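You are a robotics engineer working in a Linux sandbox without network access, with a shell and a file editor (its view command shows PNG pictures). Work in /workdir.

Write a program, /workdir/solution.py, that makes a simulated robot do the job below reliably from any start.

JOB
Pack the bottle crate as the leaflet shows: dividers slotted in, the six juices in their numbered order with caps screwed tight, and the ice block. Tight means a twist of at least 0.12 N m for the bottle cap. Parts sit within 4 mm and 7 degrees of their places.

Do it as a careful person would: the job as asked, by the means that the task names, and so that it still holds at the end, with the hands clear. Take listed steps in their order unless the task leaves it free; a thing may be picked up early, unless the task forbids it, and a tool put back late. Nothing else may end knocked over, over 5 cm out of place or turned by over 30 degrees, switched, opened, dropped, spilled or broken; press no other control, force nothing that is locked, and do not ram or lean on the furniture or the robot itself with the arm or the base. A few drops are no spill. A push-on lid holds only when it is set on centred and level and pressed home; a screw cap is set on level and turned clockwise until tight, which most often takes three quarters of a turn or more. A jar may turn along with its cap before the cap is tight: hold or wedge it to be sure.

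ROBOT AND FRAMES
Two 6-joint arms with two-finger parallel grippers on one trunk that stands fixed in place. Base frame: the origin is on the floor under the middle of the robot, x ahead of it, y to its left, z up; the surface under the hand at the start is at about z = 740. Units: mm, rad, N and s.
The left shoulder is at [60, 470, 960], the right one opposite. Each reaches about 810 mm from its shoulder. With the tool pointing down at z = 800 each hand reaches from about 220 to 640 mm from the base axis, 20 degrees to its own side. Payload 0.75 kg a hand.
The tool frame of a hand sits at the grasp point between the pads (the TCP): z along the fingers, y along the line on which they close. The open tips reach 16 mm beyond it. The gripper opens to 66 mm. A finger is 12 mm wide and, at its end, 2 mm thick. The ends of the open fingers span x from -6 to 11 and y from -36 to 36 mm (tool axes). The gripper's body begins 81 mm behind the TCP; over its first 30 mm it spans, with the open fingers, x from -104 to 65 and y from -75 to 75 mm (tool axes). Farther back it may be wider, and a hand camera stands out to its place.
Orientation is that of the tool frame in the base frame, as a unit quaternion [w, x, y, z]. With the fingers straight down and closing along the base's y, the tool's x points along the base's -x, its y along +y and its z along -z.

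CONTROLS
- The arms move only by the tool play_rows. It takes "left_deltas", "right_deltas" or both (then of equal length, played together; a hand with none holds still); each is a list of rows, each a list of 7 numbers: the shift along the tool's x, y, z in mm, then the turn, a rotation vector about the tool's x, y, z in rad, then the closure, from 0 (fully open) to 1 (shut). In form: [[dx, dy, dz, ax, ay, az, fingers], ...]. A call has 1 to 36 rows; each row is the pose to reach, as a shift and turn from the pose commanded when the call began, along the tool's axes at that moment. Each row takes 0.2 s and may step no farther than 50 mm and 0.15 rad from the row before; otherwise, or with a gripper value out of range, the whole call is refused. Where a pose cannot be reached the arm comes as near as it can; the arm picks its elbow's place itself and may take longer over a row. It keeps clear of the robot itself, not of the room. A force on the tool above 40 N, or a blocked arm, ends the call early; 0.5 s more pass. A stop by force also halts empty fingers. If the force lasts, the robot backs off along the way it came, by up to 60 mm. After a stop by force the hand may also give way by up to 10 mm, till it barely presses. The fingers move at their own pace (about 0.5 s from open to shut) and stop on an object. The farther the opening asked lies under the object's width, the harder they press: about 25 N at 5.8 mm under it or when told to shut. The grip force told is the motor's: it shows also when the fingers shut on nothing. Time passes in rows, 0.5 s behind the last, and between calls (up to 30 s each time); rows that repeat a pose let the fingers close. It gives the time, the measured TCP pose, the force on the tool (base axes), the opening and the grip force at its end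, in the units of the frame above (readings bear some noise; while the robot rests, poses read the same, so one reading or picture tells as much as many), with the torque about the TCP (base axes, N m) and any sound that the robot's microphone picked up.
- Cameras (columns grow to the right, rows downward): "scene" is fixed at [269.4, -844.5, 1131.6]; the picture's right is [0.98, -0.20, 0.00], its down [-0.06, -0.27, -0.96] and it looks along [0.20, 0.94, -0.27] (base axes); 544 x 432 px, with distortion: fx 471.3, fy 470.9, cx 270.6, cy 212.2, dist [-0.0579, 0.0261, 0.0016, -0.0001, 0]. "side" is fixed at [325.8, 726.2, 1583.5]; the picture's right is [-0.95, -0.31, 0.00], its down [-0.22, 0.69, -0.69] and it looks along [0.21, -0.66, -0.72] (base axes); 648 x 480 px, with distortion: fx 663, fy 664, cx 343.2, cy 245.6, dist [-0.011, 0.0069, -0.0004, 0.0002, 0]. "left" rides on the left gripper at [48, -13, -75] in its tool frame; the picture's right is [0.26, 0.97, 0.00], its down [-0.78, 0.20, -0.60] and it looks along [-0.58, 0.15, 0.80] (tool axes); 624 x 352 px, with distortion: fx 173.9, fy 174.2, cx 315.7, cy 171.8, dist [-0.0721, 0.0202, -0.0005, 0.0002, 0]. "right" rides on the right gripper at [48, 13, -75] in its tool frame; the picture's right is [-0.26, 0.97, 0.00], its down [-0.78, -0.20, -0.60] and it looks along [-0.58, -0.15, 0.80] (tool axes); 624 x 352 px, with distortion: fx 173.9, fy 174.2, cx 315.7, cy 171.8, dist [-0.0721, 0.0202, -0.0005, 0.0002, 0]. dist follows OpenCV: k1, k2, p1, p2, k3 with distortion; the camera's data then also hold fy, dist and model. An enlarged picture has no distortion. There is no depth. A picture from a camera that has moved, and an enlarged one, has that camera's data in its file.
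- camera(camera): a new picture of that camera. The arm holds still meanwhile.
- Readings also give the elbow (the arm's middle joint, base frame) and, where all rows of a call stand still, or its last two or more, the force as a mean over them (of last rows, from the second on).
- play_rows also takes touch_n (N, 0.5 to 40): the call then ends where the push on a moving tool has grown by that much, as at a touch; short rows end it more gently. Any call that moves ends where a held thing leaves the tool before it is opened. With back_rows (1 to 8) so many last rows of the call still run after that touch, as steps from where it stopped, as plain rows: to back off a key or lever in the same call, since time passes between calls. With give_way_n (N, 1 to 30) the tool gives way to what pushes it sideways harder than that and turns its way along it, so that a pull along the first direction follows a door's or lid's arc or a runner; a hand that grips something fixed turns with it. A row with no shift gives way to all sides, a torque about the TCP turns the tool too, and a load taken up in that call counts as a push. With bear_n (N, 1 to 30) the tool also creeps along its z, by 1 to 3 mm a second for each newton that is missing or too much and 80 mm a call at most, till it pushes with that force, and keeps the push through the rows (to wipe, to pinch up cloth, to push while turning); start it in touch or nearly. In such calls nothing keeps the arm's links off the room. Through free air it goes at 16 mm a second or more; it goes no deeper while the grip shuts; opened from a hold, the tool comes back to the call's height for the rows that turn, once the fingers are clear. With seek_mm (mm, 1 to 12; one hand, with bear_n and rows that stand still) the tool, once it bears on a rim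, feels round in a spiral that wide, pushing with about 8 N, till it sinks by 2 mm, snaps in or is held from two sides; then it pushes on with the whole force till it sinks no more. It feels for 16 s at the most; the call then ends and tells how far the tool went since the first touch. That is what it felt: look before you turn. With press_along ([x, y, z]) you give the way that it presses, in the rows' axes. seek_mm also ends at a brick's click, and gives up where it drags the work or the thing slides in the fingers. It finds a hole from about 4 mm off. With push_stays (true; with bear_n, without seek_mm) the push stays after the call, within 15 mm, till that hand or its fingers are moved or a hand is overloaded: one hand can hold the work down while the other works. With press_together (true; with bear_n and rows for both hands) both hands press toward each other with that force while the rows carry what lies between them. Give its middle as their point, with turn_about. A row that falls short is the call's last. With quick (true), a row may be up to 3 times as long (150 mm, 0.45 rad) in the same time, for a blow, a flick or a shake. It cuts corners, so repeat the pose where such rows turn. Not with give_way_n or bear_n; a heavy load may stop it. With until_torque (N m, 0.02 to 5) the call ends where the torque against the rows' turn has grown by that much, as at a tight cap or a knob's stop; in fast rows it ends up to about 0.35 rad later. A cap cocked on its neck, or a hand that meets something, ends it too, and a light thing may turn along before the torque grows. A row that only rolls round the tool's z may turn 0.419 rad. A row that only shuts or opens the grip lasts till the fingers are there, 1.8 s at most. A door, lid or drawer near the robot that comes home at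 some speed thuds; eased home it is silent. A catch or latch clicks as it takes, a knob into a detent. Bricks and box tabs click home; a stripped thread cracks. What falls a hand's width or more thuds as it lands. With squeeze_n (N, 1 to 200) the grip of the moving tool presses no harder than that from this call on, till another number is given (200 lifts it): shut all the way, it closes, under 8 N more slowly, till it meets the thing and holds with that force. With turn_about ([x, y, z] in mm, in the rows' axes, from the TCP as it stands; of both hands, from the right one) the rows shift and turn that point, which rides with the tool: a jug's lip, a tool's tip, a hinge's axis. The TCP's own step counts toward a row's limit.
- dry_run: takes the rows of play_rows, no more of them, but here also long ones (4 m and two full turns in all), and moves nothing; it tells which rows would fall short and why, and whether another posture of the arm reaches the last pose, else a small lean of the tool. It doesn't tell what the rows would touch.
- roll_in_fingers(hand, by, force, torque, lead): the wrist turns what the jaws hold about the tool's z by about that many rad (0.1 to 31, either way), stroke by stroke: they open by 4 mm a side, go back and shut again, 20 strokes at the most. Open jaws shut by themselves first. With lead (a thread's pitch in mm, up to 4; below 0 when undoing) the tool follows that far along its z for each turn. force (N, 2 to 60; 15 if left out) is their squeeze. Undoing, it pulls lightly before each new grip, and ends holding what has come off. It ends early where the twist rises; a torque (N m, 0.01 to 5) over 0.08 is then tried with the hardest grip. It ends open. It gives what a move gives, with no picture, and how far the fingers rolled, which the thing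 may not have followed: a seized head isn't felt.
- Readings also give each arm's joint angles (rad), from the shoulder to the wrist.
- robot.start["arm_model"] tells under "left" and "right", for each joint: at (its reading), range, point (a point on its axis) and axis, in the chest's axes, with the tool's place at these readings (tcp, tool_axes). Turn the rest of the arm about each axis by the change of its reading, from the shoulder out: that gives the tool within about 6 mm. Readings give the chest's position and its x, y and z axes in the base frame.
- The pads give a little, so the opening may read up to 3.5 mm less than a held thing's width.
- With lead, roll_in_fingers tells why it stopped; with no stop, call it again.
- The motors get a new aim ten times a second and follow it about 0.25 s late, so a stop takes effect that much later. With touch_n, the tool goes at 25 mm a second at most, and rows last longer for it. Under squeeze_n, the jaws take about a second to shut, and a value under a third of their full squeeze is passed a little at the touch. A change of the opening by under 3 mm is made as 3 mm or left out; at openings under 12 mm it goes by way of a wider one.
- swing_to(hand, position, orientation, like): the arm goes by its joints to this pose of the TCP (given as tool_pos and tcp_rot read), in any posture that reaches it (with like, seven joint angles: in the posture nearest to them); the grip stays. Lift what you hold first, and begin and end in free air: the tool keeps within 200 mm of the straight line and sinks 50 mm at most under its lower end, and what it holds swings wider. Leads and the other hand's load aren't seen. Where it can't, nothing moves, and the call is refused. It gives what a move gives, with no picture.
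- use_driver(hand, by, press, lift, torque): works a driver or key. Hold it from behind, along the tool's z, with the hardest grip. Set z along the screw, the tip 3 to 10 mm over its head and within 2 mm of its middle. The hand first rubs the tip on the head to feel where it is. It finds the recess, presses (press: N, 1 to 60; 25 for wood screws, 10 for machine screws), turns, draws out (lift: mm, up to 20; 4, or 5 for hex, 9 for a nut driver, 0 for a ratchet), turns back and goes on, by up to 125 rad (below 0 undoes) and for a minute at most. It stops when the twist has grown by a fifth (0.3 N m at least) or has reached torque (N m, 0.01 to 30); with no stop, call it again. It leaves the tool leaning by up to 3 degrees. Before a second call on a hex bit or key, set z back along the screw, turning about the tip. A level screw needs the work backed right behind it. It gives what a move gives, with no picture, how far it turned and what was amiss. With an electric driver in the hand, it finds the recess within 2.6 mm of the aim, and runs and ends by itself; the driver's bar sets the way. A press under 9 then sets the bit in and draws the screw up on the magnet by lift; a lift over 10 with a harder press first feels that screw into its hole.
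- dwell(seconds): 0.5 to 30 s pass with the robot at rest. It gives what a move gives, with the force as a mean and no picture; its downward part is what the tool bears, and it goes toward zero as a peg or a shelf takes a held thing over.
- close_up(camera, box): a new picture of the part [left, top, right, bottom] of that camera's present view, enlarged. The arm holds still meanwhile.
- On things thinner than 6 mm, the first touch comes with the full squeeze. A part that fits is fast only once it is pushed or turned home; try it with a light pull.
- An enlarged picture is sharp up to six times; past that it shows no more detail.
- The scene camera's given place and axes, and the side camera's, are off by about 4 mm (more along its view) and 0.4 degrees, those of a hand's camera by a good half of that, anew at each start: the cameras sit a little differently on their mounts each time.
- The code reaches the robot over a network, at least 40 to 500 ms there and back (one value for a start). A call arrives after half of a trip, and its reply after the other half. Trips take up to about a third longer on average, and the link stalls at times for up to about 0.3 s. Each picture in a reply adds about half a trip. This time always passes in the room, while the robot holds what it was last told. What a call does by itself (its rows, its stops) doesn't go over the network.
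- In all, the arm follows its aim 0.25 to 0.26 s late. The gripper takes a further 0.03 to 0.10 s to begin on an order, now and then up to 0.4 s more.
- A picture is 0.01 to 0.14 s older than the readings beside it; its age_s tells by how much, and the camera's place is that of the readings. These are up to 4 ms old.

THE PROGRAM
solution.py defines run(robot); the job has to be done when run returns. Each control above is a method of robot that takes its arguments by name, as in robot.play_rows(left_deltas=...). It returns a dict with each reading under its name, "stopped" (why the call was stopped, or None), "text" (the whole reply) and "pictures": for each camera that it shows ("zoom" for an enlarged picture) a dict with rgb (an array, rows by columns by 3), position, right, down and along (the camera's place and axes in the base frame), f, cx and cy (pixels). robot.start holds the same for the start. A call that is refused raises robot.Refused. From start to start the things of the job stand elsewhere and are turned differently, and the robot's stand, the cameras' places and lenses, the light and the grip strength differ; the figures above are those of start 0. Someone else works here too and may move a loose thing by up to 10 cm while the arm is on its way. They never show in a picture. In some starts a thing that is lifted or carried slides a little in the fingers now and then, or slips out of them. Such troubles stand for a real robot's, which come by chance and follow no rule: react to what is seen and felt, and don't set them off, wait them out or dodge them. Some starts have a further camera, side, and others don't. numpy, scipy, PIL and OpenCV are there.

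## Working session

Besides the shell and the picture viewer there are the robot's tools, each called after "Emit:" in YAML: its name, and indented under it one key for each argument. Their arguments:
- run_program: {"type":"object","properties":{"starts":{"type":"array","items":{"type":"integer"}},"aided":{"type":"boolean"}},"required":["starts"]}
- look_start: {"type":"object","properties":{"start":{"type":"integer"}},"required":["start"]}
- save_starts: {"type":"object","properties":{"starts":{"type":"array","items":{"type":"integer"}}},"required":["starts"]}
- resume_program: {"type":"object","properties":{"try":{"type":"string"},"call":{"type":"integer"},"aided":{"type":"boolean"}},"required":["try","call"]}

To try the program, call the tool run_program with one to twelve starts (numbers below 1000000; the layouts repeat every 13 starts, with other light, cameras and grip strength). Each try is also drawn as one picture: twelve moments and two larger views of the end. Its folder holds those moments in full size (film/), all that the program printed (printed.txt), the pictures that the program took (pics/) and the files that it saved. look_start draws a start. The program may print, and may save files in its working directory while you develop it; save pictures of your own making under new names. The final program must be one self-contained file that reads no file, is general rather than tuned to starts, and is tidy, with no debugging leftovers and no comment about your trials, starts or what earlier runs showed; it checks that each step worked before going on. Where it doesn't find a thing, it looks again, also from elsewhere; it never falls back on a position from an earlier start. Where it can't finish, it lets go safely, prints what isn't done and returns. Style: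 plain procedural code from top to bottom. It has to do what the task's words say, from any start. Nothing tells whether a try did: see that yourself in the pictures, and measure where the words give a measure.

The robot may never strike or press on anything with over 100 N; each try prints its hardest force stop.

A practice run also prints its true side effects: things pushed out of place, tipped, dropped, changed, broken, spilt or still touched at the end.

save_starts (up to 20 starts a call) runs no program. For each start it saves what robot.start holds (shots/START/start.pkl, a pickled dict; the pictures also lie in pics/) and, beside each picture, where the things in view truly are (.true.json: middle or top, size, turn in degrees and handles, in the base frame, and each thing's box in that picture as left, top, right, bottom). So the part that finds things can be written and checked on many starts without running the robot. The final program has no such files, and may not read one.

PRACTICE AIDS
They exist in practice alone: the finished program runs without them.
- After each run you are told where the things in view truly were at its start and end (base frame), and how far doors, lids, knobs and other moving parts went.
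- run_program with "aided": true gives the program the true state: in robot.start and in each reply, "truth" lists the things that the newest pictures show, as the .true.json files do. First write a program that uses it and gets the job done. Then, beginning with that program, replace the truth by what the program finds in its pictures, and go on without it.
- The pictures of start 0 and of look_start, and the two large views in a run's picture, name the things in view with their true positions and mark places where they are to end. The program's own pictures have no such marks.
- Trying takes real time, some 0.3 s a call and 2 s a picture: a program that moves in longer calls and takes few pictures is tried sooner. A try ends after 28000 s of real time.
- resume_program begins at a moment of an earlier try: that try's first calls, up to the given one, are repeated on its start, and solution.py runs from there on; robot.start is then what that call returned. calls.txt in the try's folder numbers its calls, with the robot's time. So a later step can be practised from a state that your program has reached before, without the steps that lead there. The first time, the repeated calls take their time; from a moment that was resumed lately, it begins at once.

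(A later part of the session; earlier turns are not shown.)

View /workdir/m.png

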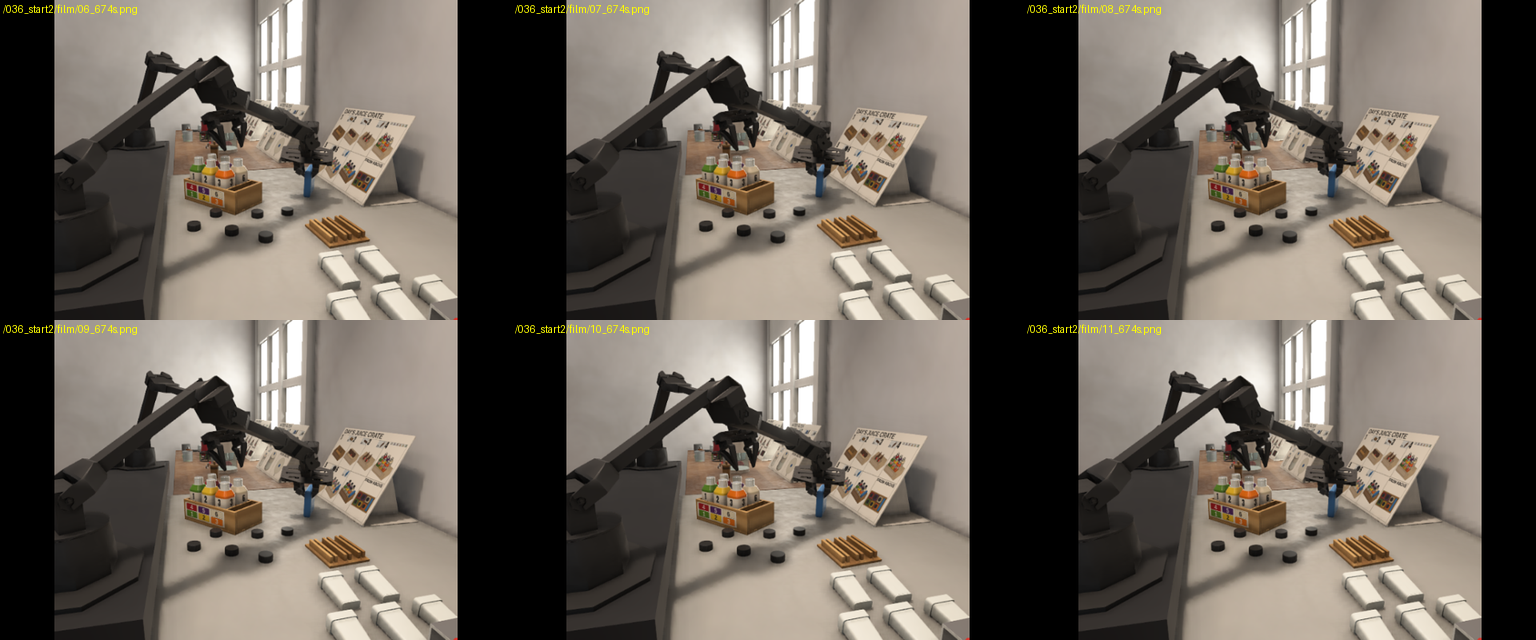

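```bash
cd /workdir && wc -l src/*.py && cat src/p1_base.py src/p4_arm.py
```

```text
   157 src/p1_base.py
   170 src/p2_shapes.py
   190 src/p3_fit.py
   197 src/p4_arm.py
   197 src/p5_plan.py
    78 src/p6_calibrate.py
   114 src/p7_find.py
   116 src/p8_survey.py
   222 src/pa_look.py
   147 src/pb_grip.py
   245 src/pc_hands.py
   531 src/pz_job.py
  2364 total
"""Pack the juice crate: dividers, bottles, caps and ice block, in the leaflet's order.

Lengths are in mm, angles in rad, poses are 4 x 4 matrices in the base frame.
"""
import heapq
import itertools
import math

import cv2
import numpy as np
from scipy.spatial import cKDTree
from scipy.spatial.distance import cdist
from scipy.spatial.transform import Rotation

cv2.setNumThreads(1)


class Trouble(Exception):
    """A step did not work out."""


# ---------------------------------------------------------------- geometry

PI = math.pi
DEG = PI / 180


def rot_y(a):
    c, s = math.cos(a), math.sin(a)
    return np.array([[c, 0, s], [0, 1, 0], [-s, 0, c]])


def rot_z(a):
    c, s = math.cos(a), math.sin(a)
    return np.array([[c, -s, 0], [s, c, 0], [0, 0, 1]])


def rot(vector):
    return cv2.Rodrigues(np.asarray(vector, float))[0]


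def rotvec(R):
    v = np.array([R[2, 1] - R[1, 2], R[0, 2] - R[2, 0], R[1, 0] - R[0, 1]]) / 2
    s, c = math.sqrt(v @ v), (R[0, 0] + R[1, 1] + R[2, 2] - 1) / 2
    if c < -0.9:
        return Rotation.from_matrix(R[:3, :3]).as_rotvec()
    return v if s < 1e-9 else v * (math.atan2(s, c) / s)


def pose(R=None, p=(0, 0, 0)):
    T = np.eye(4)
    T[:3, 3] = p
    if R is not None:
        T[:3, :3] = R
    return T


def shift(x, y, z):
    return pose(None, (x, y, z))


def upright(x, y, z, yaw=0.0):
    return pose(rot_z(yaw), (x, y, z))


def inv(T):
    return pose(T[:3, :3].T, -T[:3, :3].T @ T[:3, 3])


def apply(T, P):
    return np.dot(P, T[:3, :3].T) + T[:3, 3]


def nudge(T, step, pivot):
    """T turned by step[3:] about the pivot and shifted by step[:3]."""
    R = rot(step[3:])
    return pose(R, pivot + step[:3] - R @ pivot) @ T


def between(A, B, f):
    return pose(A[:3, :3] @ rot(f * rotvec(A[:3, :3].T @ B[:3, :3])), A[:3, 3] + f * (B[:3, 3] - A[:3, 3]))


def norm(v):
    return math.sqrt(np.dot(v, v))


def cross(a, b):
    return a[..., [1, 2, 0]] * b[..., [2, 0, 1]] - a[..., [2, 0, 1]] * b[..., [1, 2, 0]]


def wrap(a, period=2 * PI):
    return (a + period / 2) % period - period / 2


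def yaw_of(T):
    return math.atan2(T[1, 0] - T[0, 1], T[0, 0] + T[1, 1])


def tilt_of(T):
    return math.acos(max(-1.0, min(1.0, T[2, 2])))


def angle_between(A, B):
    return norm(rotvec(A[:3, :3].T @ B[:3, :3]))


def tool_at(p, heading=0.0, lean=0.0):
    """A tool that points down and leans its fingers toward the heading, its camera behind them."""
    return pose(rot_z(heading) @ rot_y(PI - lean), p)


# ---------------------------------------------------------------- the arms' kinematics

SIDE = {"left": 1.0, "right": -1.0}
OTHER = {"left": "right", "right": "left"}
SHOULDER = {hand: np.array([60.0, 470.0 * s, 960.0]) for hand, s in SIDE.items()}
UPPER, BEND, FORE, WRIST = 305.85, 0.19595, 300.0, 199.7
Q_LOW = np.array([-2.9, -1.7, 0.1, -2.6, 0.25, -2.9])
Q_HIGH = np.array([2.9, 1.19, 3.0, 2.6, 2.12, 2.9])
REACH = 599.0
OPENING = 66.0
TIP, PAD = 16.0, 10.0


def chain(hand, q):
    """Tool pose, elbow and wrist at the six joint angles."""
    s = -SIDE[hand]
    waist = rot_z(s * q[0])
    elbow = SHOULDER[hand] + waist @ rot_y(q[1] + BEND)[:, 2] * UPPER
    fore = waist @ rot_y(q[1] + q[2])
    wrist = elbow + fore[:, 2] * FORE
    R = fore @ rot_z(s * q[3]) @ rot_y(q[4]) @ rot_z(s * q[5])
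    return pose(R, wrist + R[:, 2] * WRIST), elbow, wrist


def forward(hand, q):
    return chain(hand, q)[0]


def inverse(hand, T, reach=REACH):
    """Joint angles for a tool pose, with the wrist bent downward; None if there are none."""
    s = -SIDE[hand]
    d = T[:3, 3] - T[:3, 2] * WRIST - SHOULDER[hand]
    out = math.hypot(d[0], d[1])
    span = math.hypot(out, d[2])
    if span > reach or (out < 140 and reach <= REACH):
        return None
    heading = math.atan2(d[1], d[0])
    bend = math.acos(min(1.0, (span ** 2 - UPPER ** 2 - FORE ** 2) / (2 * UPPER * FORE)))
    upper = math.atan2(out, d[2]) - math.atan2(FORE * math.sin(bend), UPPER + FORE * math.cos(bend))
    M = (rot_z(heading) @ rot_y(upper + bend)).T @ T[:3, :3]
    q = np.array([s * heading, upper - BEND, bend + BEND, s * math.atan2(M[1, 2], M[0, 2]),
                  math.acos(max(-1.0, min(1.0, M[2, 2]))), s * math.atan2(M[2, 1], -M[2, 0])])
    return q if reach > REACH or ((q > Q_LOW).all() and (q < Q_HIGH).all()) else None


# ---------------------------------------------------------------- moving the arms
# The motors' readings differ from the true joint angles by an "offset" per joint. The joints
# also sag and stick, so every command is set ahead of the wanted angles by that much.

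MOUNT = {"left": pose(rot([-0.5436, -0.4197, 1.2653]), [47.46, -12.39, -74.52]),
         "right": pose(rot([-0.4477, -0.5841, 1.7595]), [47.29, 12.31, -75.47])}
MASS = {"bottle": 0.22, "ice": 0.17, "long": 0.02, "short": 0.02, "cap": 0.0, "crate": 0.0}

link = {}
arms = {}
world = {}


def connect(robot):
    link.update(robot=robot, now=robot.start, lenses=robot.start["pictures"], clutter=np.zeros((0, 3)))
    world.clear()
    for hand in SIDE:
        aim = pose(Rotation.from_quat(np.roll(robot.start[hand + "_tcp_rot"], -1)).as_matrix(), robot.start[hand + "_tool_pos"])
        arms[hand] = dict(offset=np.zeros(6), mount=MOUNT[hand], aim=aim, aim_known=False, closure=0.0, held=None, grip=None,
                          evidence=np.tile([[10.0, 0, 10], [0, 10, 10]], (6, 1, 1)))


def call(control, **arguments):
    try:
        link["now"] = getattr(link["robot"], control)(**arguments)
    except link["robot"].Refused as refusal:
        raise Trouble(f"{control} was refused: {refusal}") from None
    return link["now"]


def width(hand):
    return link["now"][hand + "_width"]


def joints(hand):
    """True joint angles: the readings, sharpened by the finer reading of the tool's place, and their offsets."""
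    q = np.delete(np.array(link["now"][hand + "_joint angles"], float), 2)
    p = forward(hand, q)[:3, 3]
    J = np.array([(forward(hand, q + d)[:3, 3] - p) / 1e-4 for d in 1e-4 * np.eye(6)]).T
    return q + J.T @ np.linalg.solve(J @ J.T + 1e4 * np.eye(3), link["now"][hand + "_tool_pos"] - p) + arms[hand]["offset"]


def tool(hand):
    return forward(hand, joints(hand))


def usual_sag_and_friction(hand, q):
    """By how much each joint hangs under its load, and by how much it trails either way."""
    T, elbow, wrist = chain(hand, q)
    out = np.append((wrist - SHOULDER[hand])[:2], 0)
    load = MASS[world[arms[hand]["held"]]["kind"]] if arms[hand]["held"] else 0.0
    weights = ((0.88, elbow), (0.4, wrist), (0.9, wrist + 70 * T[:3, 2]), (load, T[:3, 3]))
    shoulder_load, elbow_load = (9.81e-3 * sum(m * (p - o) @ out / norm(out) for m, p in weights) for o in (SHOULDER[hand], elbow))
    return np.array([[0, 2.55 * shoulder_load, 2.1 * elbow_load, 0, 1.5, 0],
                     [1.5, 1.5 * shoulder_load, 1.6 * max(elbow_load, 1.0), 3, 3, 2.5]]) / 1000


def sag_and_friction(hand, q):
    evidence = arms[hand]["evidence"]
    return usual_sag_and_friction(hand, q) * np.linalg.solve(evidence[..., :2], evidence[..., 2:])[..., 0].T


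def learn(hand, command, way):
    """Note where the joints came to rest after going that way, to scale their sag and friction by it."""
    q = joints(hand)
    sag, friction = usual_sag_and_friction(hand, q)
    row = np.c_[sag, -way * friction, q - arms[hand]["offset"] - command] * np.abs(way)[:, None] / 0.003
    arms[hand]["evidence"] += row[:, :2, None] * row[:, None]


def play(hand, aims, **options):
    """Send commanded poses as rows; tells why the arm was stopped, or None."""
    arm, poses = arms[hand], []
    for aim in aims:
        last = poses[-1] if poses else arm["aim"]
        only_rolls = np.allclose(aim[:3, 2:], last[:3, 2:], 0, 1e-7)
        n = int(max(norm(aim[:3, 3] - last[:3, 3]) / 48, angle_between(aim, last) / (0.4 if only_rolls else 0.122))) + 1
        poses += [between(last, aim, (i + 1) / n) for i in range(n)]
    while poses:
        first = arm["aim"]
        count = next((i for i, T in enumerate(poses) if i == 36 or angle_between(first, T) > 2.7), len(poses))
        part, poses = poses[:count], poses[count:]
        steps = [inv(first) @ T for T in part]
        rows = [[*map(float, D[:3, 3]), *map(float, rotvec(D)), arm["closure"]] for D in steps]
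        stopped = call("play_rows", **{hand + "_deltas": rows}, **options)["stopped"]
        arm["aim"] = part[-1]
        if stopped:
            reached = forward(hand, joints(hand) - arm["offset"])
            way = [between(A, B, f) for A, B in zip([first] + part, part) for f in np.linspace(0, 1, 30)]
            arm.update(aim=min(way, key=lambda T: norm(T[:3, 3] - reached[:3, 3])), aim_known=False)
            return stopped
    return None


def follow(hand, path, free=True):
    """Lead the arm through these true joint angles, through free air or against something."""
    arm, q, aims = arms[hand], joints(hand), []
    sag, friction = sag_and_friction(hand, q)
    aimed = inverse(hand, arm["aim"], np.inf)
    pull = np.zeros(6) if aimed is None else aimed + arm["offset"] - q + sag
    lead = np.clip(pull / friction, -1, 1)
    unexplained = (pull - lead * friction) * ((path[-1] - q) * lead > 0) * (free and len(path) == 1)
    way = np.zeros(6)
    for goal in path:
        lead, way, q = np.clip(lead + (goal - q) / 0.0015, -1, 1), np.clip(way + (goal - q) / 0.008, -1, 1), goal
        sag, friction = sag_and_friction(hand, q)
        command = q - arm["offset"] - sag + lead * friction + unexplained
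        command[2] = max(command[2], BEND + 0.1)
        aims.append(forward(hand, command))
    before = joints(hand)  #DBG
    stopped = play(hand, aims)
    record(hand, before, q, command, lead, sag, friction, joints(hand), arm["offset"], free)  #DBG
    if free and not stopped and np.abs(joints(hand) - q).max() < 0.025:
        learn(hand, command, np.trunc(way))
    return stopped


def fix_aim(hand):
    """After a stop the commanded pose is only guessed; a swing on the spot makes it known again."""
    arm, q = arms[hand], joints(hand)
    if not arm["aim_known"]:
        q = q - arm["offset"] - sag_and_friction(hand, q)[0]
        aim = forward(hand, q)
        call("swing_to", hand=hand, position=aim[:3, 3].tolist(), like=np.insert(q, 2, 0).tolist(),
             orientation=np.roll(Rotation.from_matrix(aim[:3, :3]).as_quat(), 1).tolist())
        arm.update(aim=aim, aim_known=True)


def slide(hand, goal, step=25.0, free=True):
    """Move the tool on a straight line."""
    start = tool(hand)
    n = int(max(norm(goal[:3, 3] - start[:3, 3]) / step, angle_between(start, goal) / 0.09)) + 1
    path = [inverse(hand, between(start, goal, (i + 1) / n), REACH + 5) for i in range(n)]
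    if any(q is None for q in path):
        raise Trouble(f"the {hand} arm does not reach")
    return follow(hand, path, free)


def settle(hand, goal, within=0.8, tries=3):
    for _ in range(tries):
        if norm(tool(hand)[:3, 3] - goal[:3, 3]) > within or angle_between(tool(hand), goal) > 0.008:
            slide(hand, goal)


def set_fingers(hand, opening, **options):
    arms[hand]["closure"] = float(np.clip(1 - opening / OPENING, 0, 1))
    play(hand, [arms[hand]["aim"]], **options)
    return width(hand)


# ---------------------------------------------------------------- taking pictures

def camera_pose(hand, q):
    return forward(hand, q) @ arms[hand]["mount"]


def hand_blocks(hand, eye_pose):
    return inv(eye_pose) @ tool(hand), np.vstack([finger_blocks(width(hand)), HAND_BODY])


def zoom(hand, box):
    """An undistorted view of that part of a hand camera's picture."""
    picture = link["robot"].close_up(camera=hand, box=[int(v) for v in box])["pictures"]["zoom"]
    u, _, vt = np.linalg.svd(np.array([picture["right"], picture["down"], picture["along"]], float).T)
    read = inverse(hand, pose(u @ vt, picture["position"]) @ inv(MOUNT[hand]), np.inf)
    T = camera_pose(hand, read + arms[hand]["offset"])
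    return dict(rgb=picture["rgb"], f=picture["f"], c=np.array([picture["cx"], picture["cy"]]), T=T, believed=T, hand=hand, read=read,
                slack=CALIBRATED, hands=[(inv(arms[hand]["mount"]), finger_blocks(width(hand))), hand_blocks(OTHER[hand], T)])


def zoom_on(hand, points, margin=12.0):
    """A view that holds these points, with a margin in mm round them."""
    lens = link["lenses"][hand]
    size = np.array(lens["rgb"].shape[1::-1])
    Y = apply(inv(camera_pose(hand, joints(hand))), points)
    Y[:, 2] = np.maximum(Y[:, 2], 40)
    x = np.clip(Y[:, :2] / Y[:, 2:], -1.6, 1.6)
    r2 = (x * x).sum(1, keepdims=True)
    u = x * (1 + lens["dist"][0] * r2 + lens["dist"][1] * r2 * r2) * lens["f"] + (lens["cx"], lens["cy"])
    pad = margin * lens["f"] / Y[:, 2:]
    low, high = (u - pad).min(0), (u + pad).max(0)
    half = size / 2 * np.clip(((high - low) / size).max(), 1 / 6, 0.7)
    middle = np.clip((low + high) / 2, half, size - half)
    return zoom(hand, [*(middle - half), *(middle + half)])


def corners(thing):
    low, high = SOLIDS[thing["kind"]][:, 0].min(0), SOLIDS[thing["kind"]][:, 1].max(0)
    return apply(thing["T"], [(x, y, z) for x in (low[0], high[0]) for y in (low[1], high[1]) for z in (low[2], high[2])])


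def looking_at(hand, point, heading, lean, distance, roll=0.0):
    """The tool pose that has the point in the part of the picture that the fingers leave free."""
    T = tool_at((0, 0, 0), heading, lean) @ upright(0, 0, 0, roll)
    return shift(*(np.asarray(point) - apply(T @ arms[hand]["mount"], distance * np.array([0, -0.45, 0.89])))) @ T
```

```bash
cd /workdir && cat src/p5_plan.py src/pb_grip.py
```

```text
# ---------------------------------------------------------------- keeping clear
# Hands and carried things are sets of balls (x, y, z, radius); what they must not touch
# is a set of blocks whose upright edges are rounded.

PLATFORM = (185.0, 838.0)
LEAFLET_FOOT, LEAFLET_SLOPE = 700.0, 0.7
ROUNDED = {kind: (blocks, np.zeros(len(blocks))) for kind, blocks in SOLIDS.items()}
ROUNDED["bottle"] = np.array([centred(14, 14, 0, 94), centred(5, 5, 94, 103), centred(0, 0, 103, 128)]), np.array([10, 15, 14])
ROUNDED["cap"] = np.array([centred(0, 0, 0, 16)]), np.array([CAP_RADIUS])
ROUNDED["ice"] = np.array([centred(46, 7, 0, 88)]), np.array([4])
BODY_BALLS = np.array([(x, y, -88, 17) for x in (-10, 10) for y in range(-60, 61, 20)]
                      + [(x, y, -116, 25) for x in (-40, -65, -90) for y in (-4, 4)]
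                      + [(x, y, -83, 17) for x in (30, 52) for y in (-13, 13)]
                      + [(0, 0, z, 36) for z in (-120, -150, -175, -200)], float)


def finger_balls(opening):
    balls = []
    for h in (0, 4, 8, 13, 18, 24, 31, 38, 46, 55, 65, 78):
        inner, outer, n = 0.08 * h, min(2 + 0.467 * h, 28), 3 + int(h > 12) * 2
        for y, half in ((inner, min(5.4 + 0.32 * h, 28)), (outer, min(5.4 + 0.19 * h, 20))):
            balls += [(FINGER_X + x, s * (opening / 2 + y), TIP - h, 0) for x in np.linspace(-half, half, n) for s in (-1, 1)]
    return np.array(balls)


def thing_balls(kind):
    if kind in ("bottle", "cap"):
        half, radius, levels = (24, BODY_CORNER, (0, 23, 46, 69, 92)) if kind == "bottle" else (CAP_RADIUS, CAP_RADIUS, (0, 16))
        points = np.vstack([outline(half, radius, z, 7.0) for z in levels])
    else:
        points = np.vstack(box_edges(SOLIDS[kind][:, 0].min(0), SOLIDS[kind][:, 1].max(0), 8.0, -4.0 * (kind == "crate")))
    return np.c_[points[:, :3], np.zeros(len(points))]


THING_BALLS = {kind: thing_balls(kind) for kind in SOLIDS}


def moved_balls(T, balls):
    return np.c_[apply(T, balls[:, :3]), balls[:, 3]]


def arm_balls(hand, q, fingers=None):
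    """Balls for the forearm and the hand's body, followed by those given in the tool's frame."""
    T, elbow, wrist = chain(hand, q)
    forearm = np.c_[wrist + np.linspace(0.12, 1, 8)[:, None] * (elbow - wrist), np.full(8, 38)]
    return np.vstack([forearm, moved_balls(T, BODY_BALLS if fingers is None else np.vstack([BODY_BALLS, fingers]))])


def gap_to_things(balls, things, far=40.0):
    """The least distance between the balls and the things, at most far."""
    for thing in things:
        blocks, radius = ROUNDED[thing["kind"]]
        P = apply(inv(thing["T"]), balls[:, :3])
        outside = np.maximum(blocks[:, 0].min(0) - P, P - blocks[:, 1].max(0)).max(1)
        near = outside - balls[:, 3] - radius.max() < far
        if near.any():
            d = np.maximum(np.maximum(blocks[:, 0] - P[near, None], P[near, None] - blocks[:, 1]), 0)
            d = np.hypot(np.maximum(np.hypot(d[..., 0], d[..., 1]) - radius, 0), d[..., 2])
            far = min(far, float((d.min(1) - balls[near, 3]).min()))
    return far


def gap_to_room(balls):
    """The least distance to the robot's platform and, for all but the fingers, to the table and the leaflet."""
    x, _, z, r = balls.T
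    platform = np.hypot(np.maximum(x - PLATFORM[0], 0), np.maximum(z - PLATFORM[1], 0))
    leaflet = (LEAFLET_FOOT + LEAFLET_SLOPE * (z - TABLE) - x) / math.hypot(1, LEAFLET_SLOPE)
    return float((np.where(r > 0, np.minimum(platform, np.minimum(z - TABLE, leaflet)), platform) - r).min())


def gap_to_clutter(balls):
    """The least level distance between low balls and what stands on the table without being part of the job."""
    low = balls[balls[:, 2] - balls[:, 3] < TABLE + 75]
    if not len(low) or not len(link["clutter"]):
        return 120.0
    return min(120.0, float((link["clutter_tree"].query(low[:, :2], distance_upper_bound=160)[0] - low[:, 3]).min()))


def gap_between_arms(balls, other_balls):
    return float((cdist(balls[:, :3], other_balls[:, :3]) - balls[:, 3:] - other_balls[:, 3]).min())


def coarse_arm(hand, q):
    fingers = np.array([(FINGER_X, y, z, r) for z, r in ((0, 18), (-28, 24), (-55, 30)) for y in (-36, 0, 36)], float)
    return arm_balls(hand, q, fingers)


def others_than(*names):
    return [thing for name, thing in world.items() if name not in names and all(arm["held"] != name for arm in arms.values())]


def clearance(hand, q, fingers, things):
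    balls = arm_balls(hand, q, fingers)
    return min(gap_to_things(balls, things), gap_to_room(balls))


# ---------------------------------------------------------------- finding a way

def wrist_of(T):
    return T[:3, 3] - WRIST * T[:3, 2]


def swung(A, B, f, turn):
    """A pose between A and B: the wrist goes straight while the tool turns by so much about the vertical."""
    R = rot_z(f * turn) @ A[:3, :3] @ rot(f * rotvec(A[:3, :3].T @ rot_z(-turn) @ B[:3, :3]))
    return pose(R, (1 - f) * wrist_of(A) + f * wrist_of(B) + WRIST * R[:, 2])


def within_reach(hand, T):
    """T drawn level toward the shoulder as far as the arm needs."""
    d = wrist_of(T) - SHOULDER[hand]
    out = math.sqrt(max((REACH - 3) ** 2 - d[2] ** 2, 0))
    return shift(*d[:2] * min(0.0, out / math.hypot(d[0], d[1]) - 1), 0) @ T


def joint_path(hand, q, legs, step=30.0):
    """Joint angles along legs (from, to, turn), close enough for rows; None if the arm can't follow them."""
    path = []
    for A, B, turn in legs:
        size = max(norm(B[:3, 3] - A[:3, 3]) / step, (abs(turn) + angle_between(pose(rot_z(turn)) @ A, B)) / 0.1)
        n = int(size + 0.95)
        for i in range(n):
            q, last = inverse(hand, within_reach(hand, swung(A, B, (i + 1) / n, turn))), q
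            if q is None or np.abs(q - last).max() > 0.5:
                return None
            path.append(q)
    return path


def ways(hand, start, goal):
    """Ways from start to goal, the short and low ones first."""
    turn = yaw_of(goal @ inv(start))
    inward = np.array([300.0, 230.0 * SIDE[hand], 0])
    for detour in (None, 0.5, 1.0):
        for level in (0, 870, 910, 950, 990, 1030, 1080):
            A, B = (shift(0, 0, max(level - T[2, 3], 0)) @ T for T in (start, goal))
            for way_round in (turn, turn - math.copysign(2 * PI, turn)):
                middle = [(A, B, way_round)]
                if detour:
                    M = swung(A, B, 0.5, way_round)
                    M = shift(*detour * (inward - M[:3, 3] * (1, 1, 0))) @ M
                    middle = [(A, M, way_round / 2), (M, B, way_round / 2)]
                yield [(start, A, 0.0)] + middle + [(B, goal, 0.0)]


def find_way(hand, q, goal, fingers, things):
    """Joint angles of a way on which the hand keeps its distance from the things, or None."""
    q_goal = inverse(hand, goal)
    if q_goal is None:
        return None
    ends = [(forward(hand, end)[:3, 3], min(0.6 * clearance(hand, end, fingers, things), 12.0)) for end in (q, q_goal)]
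    for legs in ways(hand, forward(hand, q), goal):
        path = joint_path(hand, q, legs)
        if path is None:
            continue
        for step in [f * a + (1 - f) * b for a, b in zip([q] + path, path) for f in (0.5, 0)]:
            balls, place = arm_balls(hand, step, fingers), forward(hand, step)[:3, 3]
            needed = min(20.0, *(gap + 0.1 * max(norm(place - end) - 80, 0) for end, gap in ends))
            if min(gap_to_things(balls, things), gap_to_room(balls), gap_to_clutter(balls) + 60 * (needed < 20)) < needed:
                break
        else:
            return path
    return None


def loaded_fingers(opening, kind=None, grip=None):
    fingers = finger_balls(opening)
    return fingers if kind is None else np.vstack([fingers, moved_balls(inv(grip), THING_BALLS[kind])])


def resting_pose(hand):
    return tool_at((290, 400 * SIDE[hand], 1040), -0.25 * SIDE[hand])


def make_room(hand, path):
    """Send the other arm to rest if it is near these joint angles."""
    other = coarse_arm(OTHER[hand], joints(OTHER[hand]))
    if any(gap_between_arms(coarse_arm(hand, q), other) < 35 for q in path):
        if norm(tool(OTHER[hand])[:3, 3] - resting_pose(OTHER[hand])[:3, 3]) > 30:
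            travel(OTHER[hand], resting_pose(OTHER[hand]), polite=False)


def travel(hand, goal, polite=True):
    """Go to the goal through free air."""
    fix_aim(hand)
    arm = arms[hand]
    fingers = loaded_fingers(width(hand), world[arm["held"]]["kind"], arm["grip"]) if arm["held"] else finger_balls(width(hand))
    path = find_way(hand, joints(hand), goal, fingers, others_than())
    if path is None:
        raise Trouble(f"the {hand} arm finds no free way")
    if polite:
        make_room(hand, path)
    stopped = follow(hand, path) if path else None
    if stopped or norm(tool(hand)[:3, 3] - goal[:3, 3]) > 20:
        raise Trouble(f"the {hand} arm was held up on its way: {stopped}")


# ---------------------------------------------------------------- choosing grips
# A grip is the tool's pose in the thing's frame. The fingers come at it "askew" only where
# the arm can't do better; the thing then turns to fit as they shut.

THICKNESS = {"bottle": 27.0, "cap": 33.0, "ice": 22.0, "long": 4.0, "short": 4.0, "crate": 8.0, "rack": 17.0}
SPARE = {"bottle": 22.0, "cap": 16.0, "ice": 20.0, "long": 20.0, "short": 20.0, "crate": 18.0, "rack": 12.0}
BACK_OFF = 65.0
LIFT = 30.0
LEANS = np.radians([0, 12, 24, 35, 45, 54])


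def pinch(point, heading, lean, aside=FINGER_X):
    return tool_at(point, heading, lean) @ shift(-aside, 0, -PAD)


def new_grip(kind, T, cost, askew=None):
    return dict(T=T, approach=T if askew is None else askew, cost=cost, opening=THICKNESS[kind] + SPARE[kind] if askew is None else OPENING)


def edge_grips(kind, frame, places, z):
    """Grips on the top edge of a plate that stands along the frame's x."""
    return [new_grip(kind, frame @ pinch((x, 0, z - 2 * lean), heading, s * lean), lean + lean ** 2 + abs(x) / 150 + 0.3 * (s < 0))
            for x in places for heading in (0, PI) for lean in LEANS for s in ((1, -1) if lean else (1,))]


def round_grips(kind, tips, ahead, aside):
    """Grips from all sides that have the lowest corner of the fingertips at this height."""
    return [new_grip(kind, pose(rot_z(heading)) @ pinch((ahead * math.sin(lean), 0, tips + 6 * math.cos(lean) + 8 * math.sin(lean)), 0, lean,
                                                      FINGER_X if lean else aside), lean + lean ** 2)
            for heading in np.radians(np.arange(0, 360, 15)) for lean in LEANS]


GRIPS = {"bottle": round_grips("bottle", 110.5, 4.0, FINGER_X), "cap": round_grips("cap", 3.0, 2.0, 1.2),
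         "long": edge_grips("long", np.eye(4), (0, -50, 50), 48), "short": edge_grips("short", np.eye(4), (0, -28, 28), 48),
         "ice": edge_grips("ice", np.eye(4), (0, -20, 20), 79),
         "crate": [grip for frame, places in ((shift(0, -58, 0), (-72, -16, 40)), (shift(0, 58, 0), (-72, -16, 40)),
                                              (upright(-102, 0, 0, PI / 2), (-28, 28)), (upright(102, 0, 0, PI / 2), (-25, 0, 25)))
                   for grip in edge_grips("crate", frame, places, 52)],
         "rack": [grip for y in (-36, 36) for grip in edge_grips("rack", shift(0, y, 0), (0, -30, 30), 16)]}
GRIPS["ice"] += [new_grip("ice", pinch((x, 0, 74), heading, lean), 1 + lean + 2 * abs(skew), pinch((x, 0, 74), heading + skew, lean))
                 for x in (0, -20, 20) for heading in (0, PI) for lean in LEANS[2:] for skew in np.radians([-40, -27, -14, 14, 27, 40])]


def lean_of(T):
    return PI - tilt_of(T)


def raised(T, height):
    return shift(0, 0, height) @ T


def backed(T, distance=BACK_OFF):
    return T @ shift(0, 0, -distance)


def strain(hand, poses):
    """How awkward these tool poses are for the arm; None if it can't take one of them."""
    worst = 0.0
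    for T in poses:
        q = inverse(hand, T, REACH - 3)
        if q is None:
            return None
        worst = max(worst, max(0.75 - q[2], 0) + max(0.6 - q[4], 0) + 0.1 * abs(q[5]) + 0.5 * max(abs(q[5]) - 2.2, 0) + 0.1 * abs(q[3]))
    return worst


def coming_to(hand, T, opening, back=BACK_OFF):
    """Balls that cover the arm while it comes to T along its fingers."""
    fingers = finger_balls(opening)
    return np.vstack([arm_balls(hand, inverse(hand, backed(T, d), np.inf), fingers) for d in (0, 8, 20, back)])


def is_loose(thing):
    return thing["kind"] in ("cap", "bottle", "ice") and not thing.get("base") and not thing.get("waiting")


def obstacles(balls, things, gap):
    """The things that the balls come too near, the tall ones first; None if one of them can't be set aside."""
    near = sorted((thing for thing in things if gap_to_things(balls, [thing], gap) < gap), key=lambda thing: -HEIGHT[thing["kind"]])
    return [thing["name"] for thing in near] if all(map(is_loose, near)) else None


def crowding(balls, things):
    """The cost of the narrowest gap round the balls, and the things to be set aside first; None if there is no room."""
    near = obstacles(balls, things, 2.5)
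    if near is None or gap_to_room(balls) < 2.5:
        return None
    gap = min(gap_to_things(balls, [thing for thing in things if thing["name"] not in near], 8.0), gap_to_room(balls))
    return 0.06 * (8 - gap) + 0.03 * max(15 - gap_to_clutter(balls), 0) + 2.0 * len(near), near


def best_first(options, examine):
    """Options in the order of their cost, where examine adds a cost that is slow to tell, or None to drop one."""
    heap = [(option["cost"], i, False) for i, option in enumerate(options)]
    heapq.heapify(heap)
    while heap:
        cost, i, examined = heapq.heappop(heap)
        extra = None if examined else examine(options[i])
        if examined:
            yield dict(options[i], cost=cost)
        elif extra is not None:
            heapq.heappush(heap, (cost + extra, i, True))


def empty_hands(hands=SIDE):
    return [hand for hand in hands if not arms[hand]["held"]]


def plan_move(name, goals, rise, max_lean=1.0, max_drop=0.0, hands=SIDE):
    """Hand, grip and goal for taking a thing to one of the goals from so high above it; None if there are none."""
    thing, others, options, starts = world[name], others_than(name), [], {}
    kind = thing["kind"]
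    for hand in empty_hands(hands):
        for i, grip in enumerate(GRIPS[kind]):
            T = thing["T"] @ grip["approach"]
            first = strain(hand, (T, backed(T), raised(T, LIFT))) if lean_of(grip["T"]) <= max_lean else None
            for goal in goals if first is not None else ():
                G = goal @ grip["T"]
                second = strain(hand, (G, raised(G, rise), backed(G, 45)))
                if second is not None:
                    turn = abs(wrap(yaw_of(goal) - yaw_of(thing["T"])))
                    options.append(dict(name=name, hand=hand, grip=grip, key=(hand, i), goal=goal, cost=grip["cost"] + first + second + 0.05 * turn))

    def examine(option):
        hand, grip = option["hand"], option["grip"]
        if option["key"] not in starts:
            balls = coming_to(hand, thing["T"] @ grip["approach"], grip["opening"])
            starts[option["key"]] = balls, crowding(balls, others + [dict(thing, waiting=True)])
        balls, first = starts[option["key"]]
        for drop in np.arange(0, max_drop + 1, 3.0) if first else ():
            at_goal = coming_to(hand, raised(option["goal"] @ grip["T"], drop), THICKNESS[kind] + (6 if drop else 10), 45)
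            second = crowding(at_goal, others)
            if second:
                option.update(drop=drop, obstacles=first[1] + second[1], balls=np.vstack([balls, at_goal]))
                return first[0] + second[0] + 0.02 * drop
        return None

    for option in itertools.islice(best_first(options, examine), 12):
        hand, grip = option["hand"], option["grip"]
        lifted = inverse(hand, raised(thing["T"] @ grip["approach"], LIFT))
        if find_way(hand, lifted, raised(option["goal"] @ grip["T"], rise), loaded_fingers(THICKNESS[kind], kind, grip["T"]),
                    others_than(name, *option["obstacles"])):
            trace("plan", name, hand, "lean", lean_of(grip["T"]) / DEG, "cost", option["cost"], "drop", option["drop"], option["goal"], option["obstacles"])  #DBG
            return option
    return None
```

```bash
cd /workdir && cat src/pc_hands.py
```

```text
# ---------------------------------------------------------------- picking up and setting down

def approach(hand, name, grip):
    """Bring the open fingers round a thing, by a last look at it."""
    before = world[name]["T"]
    if width(hand) < OPENING - 3:
        set_fingers(hand, OPENING)
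    travel(hand, backed(before @ grip["approach"]))
    if not look_at(hand, name):
        raise gone(name)
    T = world[name]["T"]
    turn = yaw_of(before) if world[name]["kind"] in ("bottle", "cap") else yaw_of(T)
    anchor = apply(grip["approach"], (0, 0, PAD))
    goal = pose(rot_z(turn), apply(T, anchor) - rot_z(turn) @ anchor) @ grip["approach"]
    arms[hand]["closure"] = 1 - grip["opening"] / OPENING
    slide(hand, backed(goal, 0.6 * BACK_OFF), 12)
    if slide(hand, goal, 12) or norm(tool(hand)[:3, 3] - goal[:3, 3]) > 5:
        raise Trouble(f"the fingers met something at the {name}")
    settle(hand, goal, 1.0, 2)
    trace("at grip", name, (inv(goal) @ tool(hand))[:3, 3], rotvec(inv(goal) @ tool(hand)) / DEG)  #DBG


def take_hold(hand, name, thickness):
    if name in BOTTLES:
        for spare in (8, 4, 0):
            set_fingers(hand, thickness + spare)
    opening = set_fingers(hand, 0)
    trace("shut", name, opening, link["now"][hand + "_grip_force"])  #DBG
    if not max(thickness - 5, 0.4) < opening < thickness + 6:
        raise gone(name)


def pick(plan):
    hand, name, grip = plan["hand"], plan["name"], plan["grip"]
    approach(hand, name, grip)
    thing = world[name]
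    held = inv(thing["T"]) @ tool(hand) @ inv(grip["approach"]) @ grip["T"]
    take_hold(hand, name, THICKNESS[thing["kind"]])
    thing.pop("base", None)
    arms[hand].update(held=name, grip=held @ shift(0, -(held[:3, 3] @ held[:3, 1]), 0), plan=dict(plan, origin=thing["T"]))
    carry(hand, within_reach(hand, raised(tool(hand), LIFT)), 10)


def carry(hand, goal, step, free=True):
    stopped = slide(hand, goal, step, free)
    if stopped:
        raise Trouble(f"the {arms[hand]['held']} was held up: {stopped}")


def tool_for(hand, T):
    return T @ arms[hand]["grip"]


def let_go(hand, spare):
    """Open the fingers and draw the hand back."""
    name = arms[hand]["held"]
    held_things()
    arms[hand].update(held=None, grip=None)
    set_fingers(hand, width(hand) + spare)
    slide(hand, within_reach(hand, backed(tool(hand), 45)), 15)
    return name


def set_down(hand, goal):
    """Stand what the hand holds on the table."""
    travel(hand, tool_for(hand, raised(goal, 25)))
    if arms[hand]["held"] not in CAPS:
        measure_held(hand)
    carry(hand, tool_for(hand, raised(goal, 8)), 12)
    carry(hand, tool_for(hand, raised(goal, -2)), 4, False)
    trace("set down", arms[hand]["held"], held_things()[0]["T"])  #DBG
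    name = let_go(hand, 16)
    put_down(name, level(world[name]["T"]))


UPRIGHT_REACH = 568.0


def reach_to(hand, point):
    return norm((np.asarray(point) - SHOULDER[hand])[:2])


def nearest_hand(point):
    return min(SIDE, key=lambda hand: reach_to(hand, point))


def seat_places(crate, kind):
    if kind in SEATS:
        return [apply(crate, seat[:3, 3]) for seat in SEATS[kind]]
    return [apply(crate, (x, y, 0)) for x, y in CELLS.values()]


def users_of(name, crate):
    """The hands that can put this thing into a crate in that pose."""
    places = seat_places(crate, world[name]["kind"])
    if name in BOTTLES:
        place = places[BOTTLES.index(name)]
        return [hand for hand in SIDE if reach_to(hand, place) < 640 or hand == nearest_hand(place)]
    if name in CAPS:
        return [hand for hand in SIDE if sum(reach_to(hand, p) < UPRIGHT_REACH for p in places) > 2] or list(SIDE)
    return [min(SIDE, key=lambda hand: sum(reach_to(hand, p) for p in places))]


def with_room(name, planner, crate):
    """The planner's plan for a thing, once all that is in its way has been set aside."""
    world[name]["waiting"] = True
    try:
        for _ in range(8):
            plan = planner()
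            if plan is None or not plan["obstacles"]:
                return plan
            first = plan["obstacles"][0]
            set_aside(first, users_of(first, crate), crate, plan["balls"])
        return None
    finally:
        world[name]["waiting"] = False


def room_to_take(thing, hands, crate, max_lean=1.0):
    """Whether one of the hands gets at the thing with the crate in this pose and full."""
    full = [dict(kind="crate", T=crate)] + [dict(kind="bottle", T=crate @ shift(x, y, FLOOR + 4)) for x, y in CELLS.values()]
    for hand, grip in itertools.product(hands, GRIPS[thing["kind"]]):
        T = thing["T"] @ grip["approach"]
        if lean_of(T) <= max_lean and strain(hand, (T, backed(T))) is not None:
            balls = coming_to(hand, T, grip["opening"])
            if min(gap_to_things(balls, full + [world["rack"]]), gap_to_room(balls)) > 7:
                return True
    return False


def set_aside(name, users, crate, keep_clear=np.zeros((0, 4))):
    """Move a thing to a free spot, away from the crate's place, where one of these hands can take it from straight above, or else nearer to them."""
    thing, others = world[name], others_than(name) + [dict(name="place", kind="crate", T=crate)]
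    radius = {"cap": 48, "bottle": 52, "ice": 74}[thing["kind"]]
    here, near_spots, half_way = thing["T"][:3, 3], [], []
    for spot in table_grid((450, 0), (200, 460), 20):
        reach = min(reach_to(hand, spot) for hand in users)
        stretch = min(max(reach_to(hand, spot), reach_to(hand, here) - 30) for hand in SIDE)
        option = dict(spot=spot, reach=reach, cost=norm(spot - here) / 400 + max(reach - 510, 0) / 100 + max(stretch - 590, 0) / 80)
        if reach > 270 and stretch < 760 and spot[0] > PLATFORM[0] + radius + 15 and norm(spot - here) > 40:
            if reach < 565:
                near_spots.append(option)
            elif reach < min(690, min(reach_to(hand, here) for hand in users) - 50):
                half_way.append(option)

    def examine(option):
        column = np.array([(*option["spot"][:2], TABLE + z, 0) for z in (8, 60, HEIGHT[thing["kind"]]) if z <= HEIGHT[thing["kind"]]])
        gap = min(gap_to_things(column, others, 200), gap_to_clutter(column), gap_between_arms(column, keep_clear) if len(keep_clear) else 200)
        max_lean = 0.01 if name in CAPS and option["reach"] < 565 else 1.0
        if gap > radius and room_to_take(dict(thing, T=upright(*option["spot"], yaw_of(thing["T"]))), users, crate, max_lean):
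            return max(radius + 25 - gap, 0) / 100
        return None

    def planner(spots):
        best = None
        for tried, option in enumerate(itertools.islice(best_first(spots, examine), 40)):
            plan = plan_move(name, [upright(*option["spot"], yaw_of(thing["T"]) + turn) for turn in np.radians(np.arange(0, 360, 45))], 25)
            best = plan if plan and (best is None or len(plan["obstacles"]) < len(best["obstacles"])) else best
            if best and (not best["obstacles"] or tried > 3):
                break
        return best

    plan = with_room(name, lambda: planner(near_spots) or planner(half_way), crate)
    if plan is None:
        raise Trouble(f"there is no spot for the {name}")
    pick(plan)
    set_down(plan["hand"], plan["goal"])


def free_the_shut_in(crate):
    """Set aside what no hand would get at once the crate is in this pose and full."""
    for thing in others_than():
        if is_loose(thing) and not room_to_take(thing, SIDE, crate):
            set_aside(thing["name"], users_of(thing["name"], crate), crate)


# ---------------------------------------------------------------- sliding the crate and the rack

def swept(name, goal):
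    """Balls that cover a thing, and what it holds, on its way to the goal."""
    start = world[name]["T"]
    balls = np.vstack([moved_balls(inv(start) @ thing["T"], THING_BALLS[thing["kind"]][::2])
                       for thing in world.values() if name in (thing["name"], thing.get("base"))])
    n = int(max(norm(goal[:3, 3] - start[:3, 3]) / 25, angle_between(start, goal) / 0.2)) + 1
    return np.vstack([moved_balls(between(start, goal, (i + 1) / n), balls) for i in range(n)])


def around(name):
    return [thing for thing in others_than(name) if thing.get("base") != name]


def tilted(grip, angle):
    """A grip tipped over the edge that it pinches."""
    along = cross(grip[:3, 1], np.array([0, 0, 1.0]))
    return nudge(grip, np.r_[0, 0, 0, angle * along], apply(grip, (0, 0, PAD)))


def plan_slide(name, handle, goal):
    """How to slide a thing to the goal by a grip on the handle, which is the thing itself or stands in it."""
    start, options, body = world[name]["T"], [], swept(name, goal)
    kind, offset = world[handle]["kind"], inv(start) @ world[handle]["T"]
    tilts = np.radians([0, -6, 6] + ([-12, 12, -18, 18, -24, 24] if name == "rack" else []))
    for hand in empty_hands():
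        for grip in GRIPS[kind]:
            ends = [next((a for a in tilts if strain(hand, (T @ tilted(grip["T"], a), backed(T @ tilted(grip["T"], a)))) is not None), None)
                    for T in (start @ offset, goal @ offset)]
            if None not in ends:
                poses = [between(start, goal, f) @ offset @ tilted(grip["T"], ends[0] + f * (ends[1] - ends[0])) for f in np.linspace(0, 1, 9)]
                effort = strain(hand, poses)
                if effort is not None and np.abs(np.diff([inverse(hand, T) for T in poses], axis=0)).max() < 1:
                    lever = norm(apply(offset @ grip["T"], (0, 0, PAD))[:2])
                    options.append(dict(hand=hand, name=name, handle=handle, goal=goal, poses=poses, cost=grip["cost"] + effort + lever / 200 + 5 * np.abs(ends).sum(),
                                        grip=dict(grip, approach=tilted(grip["T"], ends[0]), opening=grip["opening"] + 20 * abs(ends[0]))))

    def examine(option):
        hand, fingers = option["hand"], finger_balls(option["grip"]["opening"])
        own = [thing for thing in world.values() if name in (thing["name"], thing.get("base"))]
        room = crowding(coming_to(hand, option["poses"][0], option["grip"]["opening"]), own)
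        balls = np.vstack([arm_balls(hand, inverse(hand, T), fingers) for T in option["poses"] + [backed(option["poses"][i], 50) for i in (0, -1)]])
        near = obstacles(np.vstack([balls, body]), around(name), 9)
        option.update(obstacles=near, balls=np.vstack([balls, body]))
        return None if room is None or near is None or gap_to_room(balls) < 8 else room[0] + 1.5 * len(near)

    return next(best_first(options, examine), None)


def slide_thing(plan):
    hand, name, handle = plan["hand"], plan["name"], plan["handle"]
    trace("slide", name, handle, hand, plan["goal"], "lean", lean_of(plan["poses"][0]) / DEG, lean_of(plan["poses"][-1]) / DEG)  #DBG
    make_room(hand, [inverse(hand, T) for T in plan["poses"]])
    approach(hand, handle, plan["grip"])
    take_hold(hand, handle, THICKNESS[world[handle]["kind"]])
    error = shift(*(tool(hand)[:3, 3] - plan["poses"][0][:3, 3]))
    poses = [tool(hand)] + [within_reach(hand, error @ T) for T in plan["poses"][1:]]
    path = joint_path(hand, joints(hand), [(A, B, yaw_of(B @ inv(A))) for A, B in zip(poses, poses[1:])], 12.0)
    stopped = follow(hand, path, False) if path else "out of reach"
    trace("slid", stopped, (inv(poses[-1]) @ tool(hand))[:3, 3], width(hand))  #DBG
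    set_fingers(hand, plan["grip"]["opening"])
    slide(hand, within_reach(hand, backed(tool(hand))), 15)
    put_down(name, plan["goal"])
    set_fingers(hand, OPENING)
    if not look_at(hand, name):
        raise gone(name)
```

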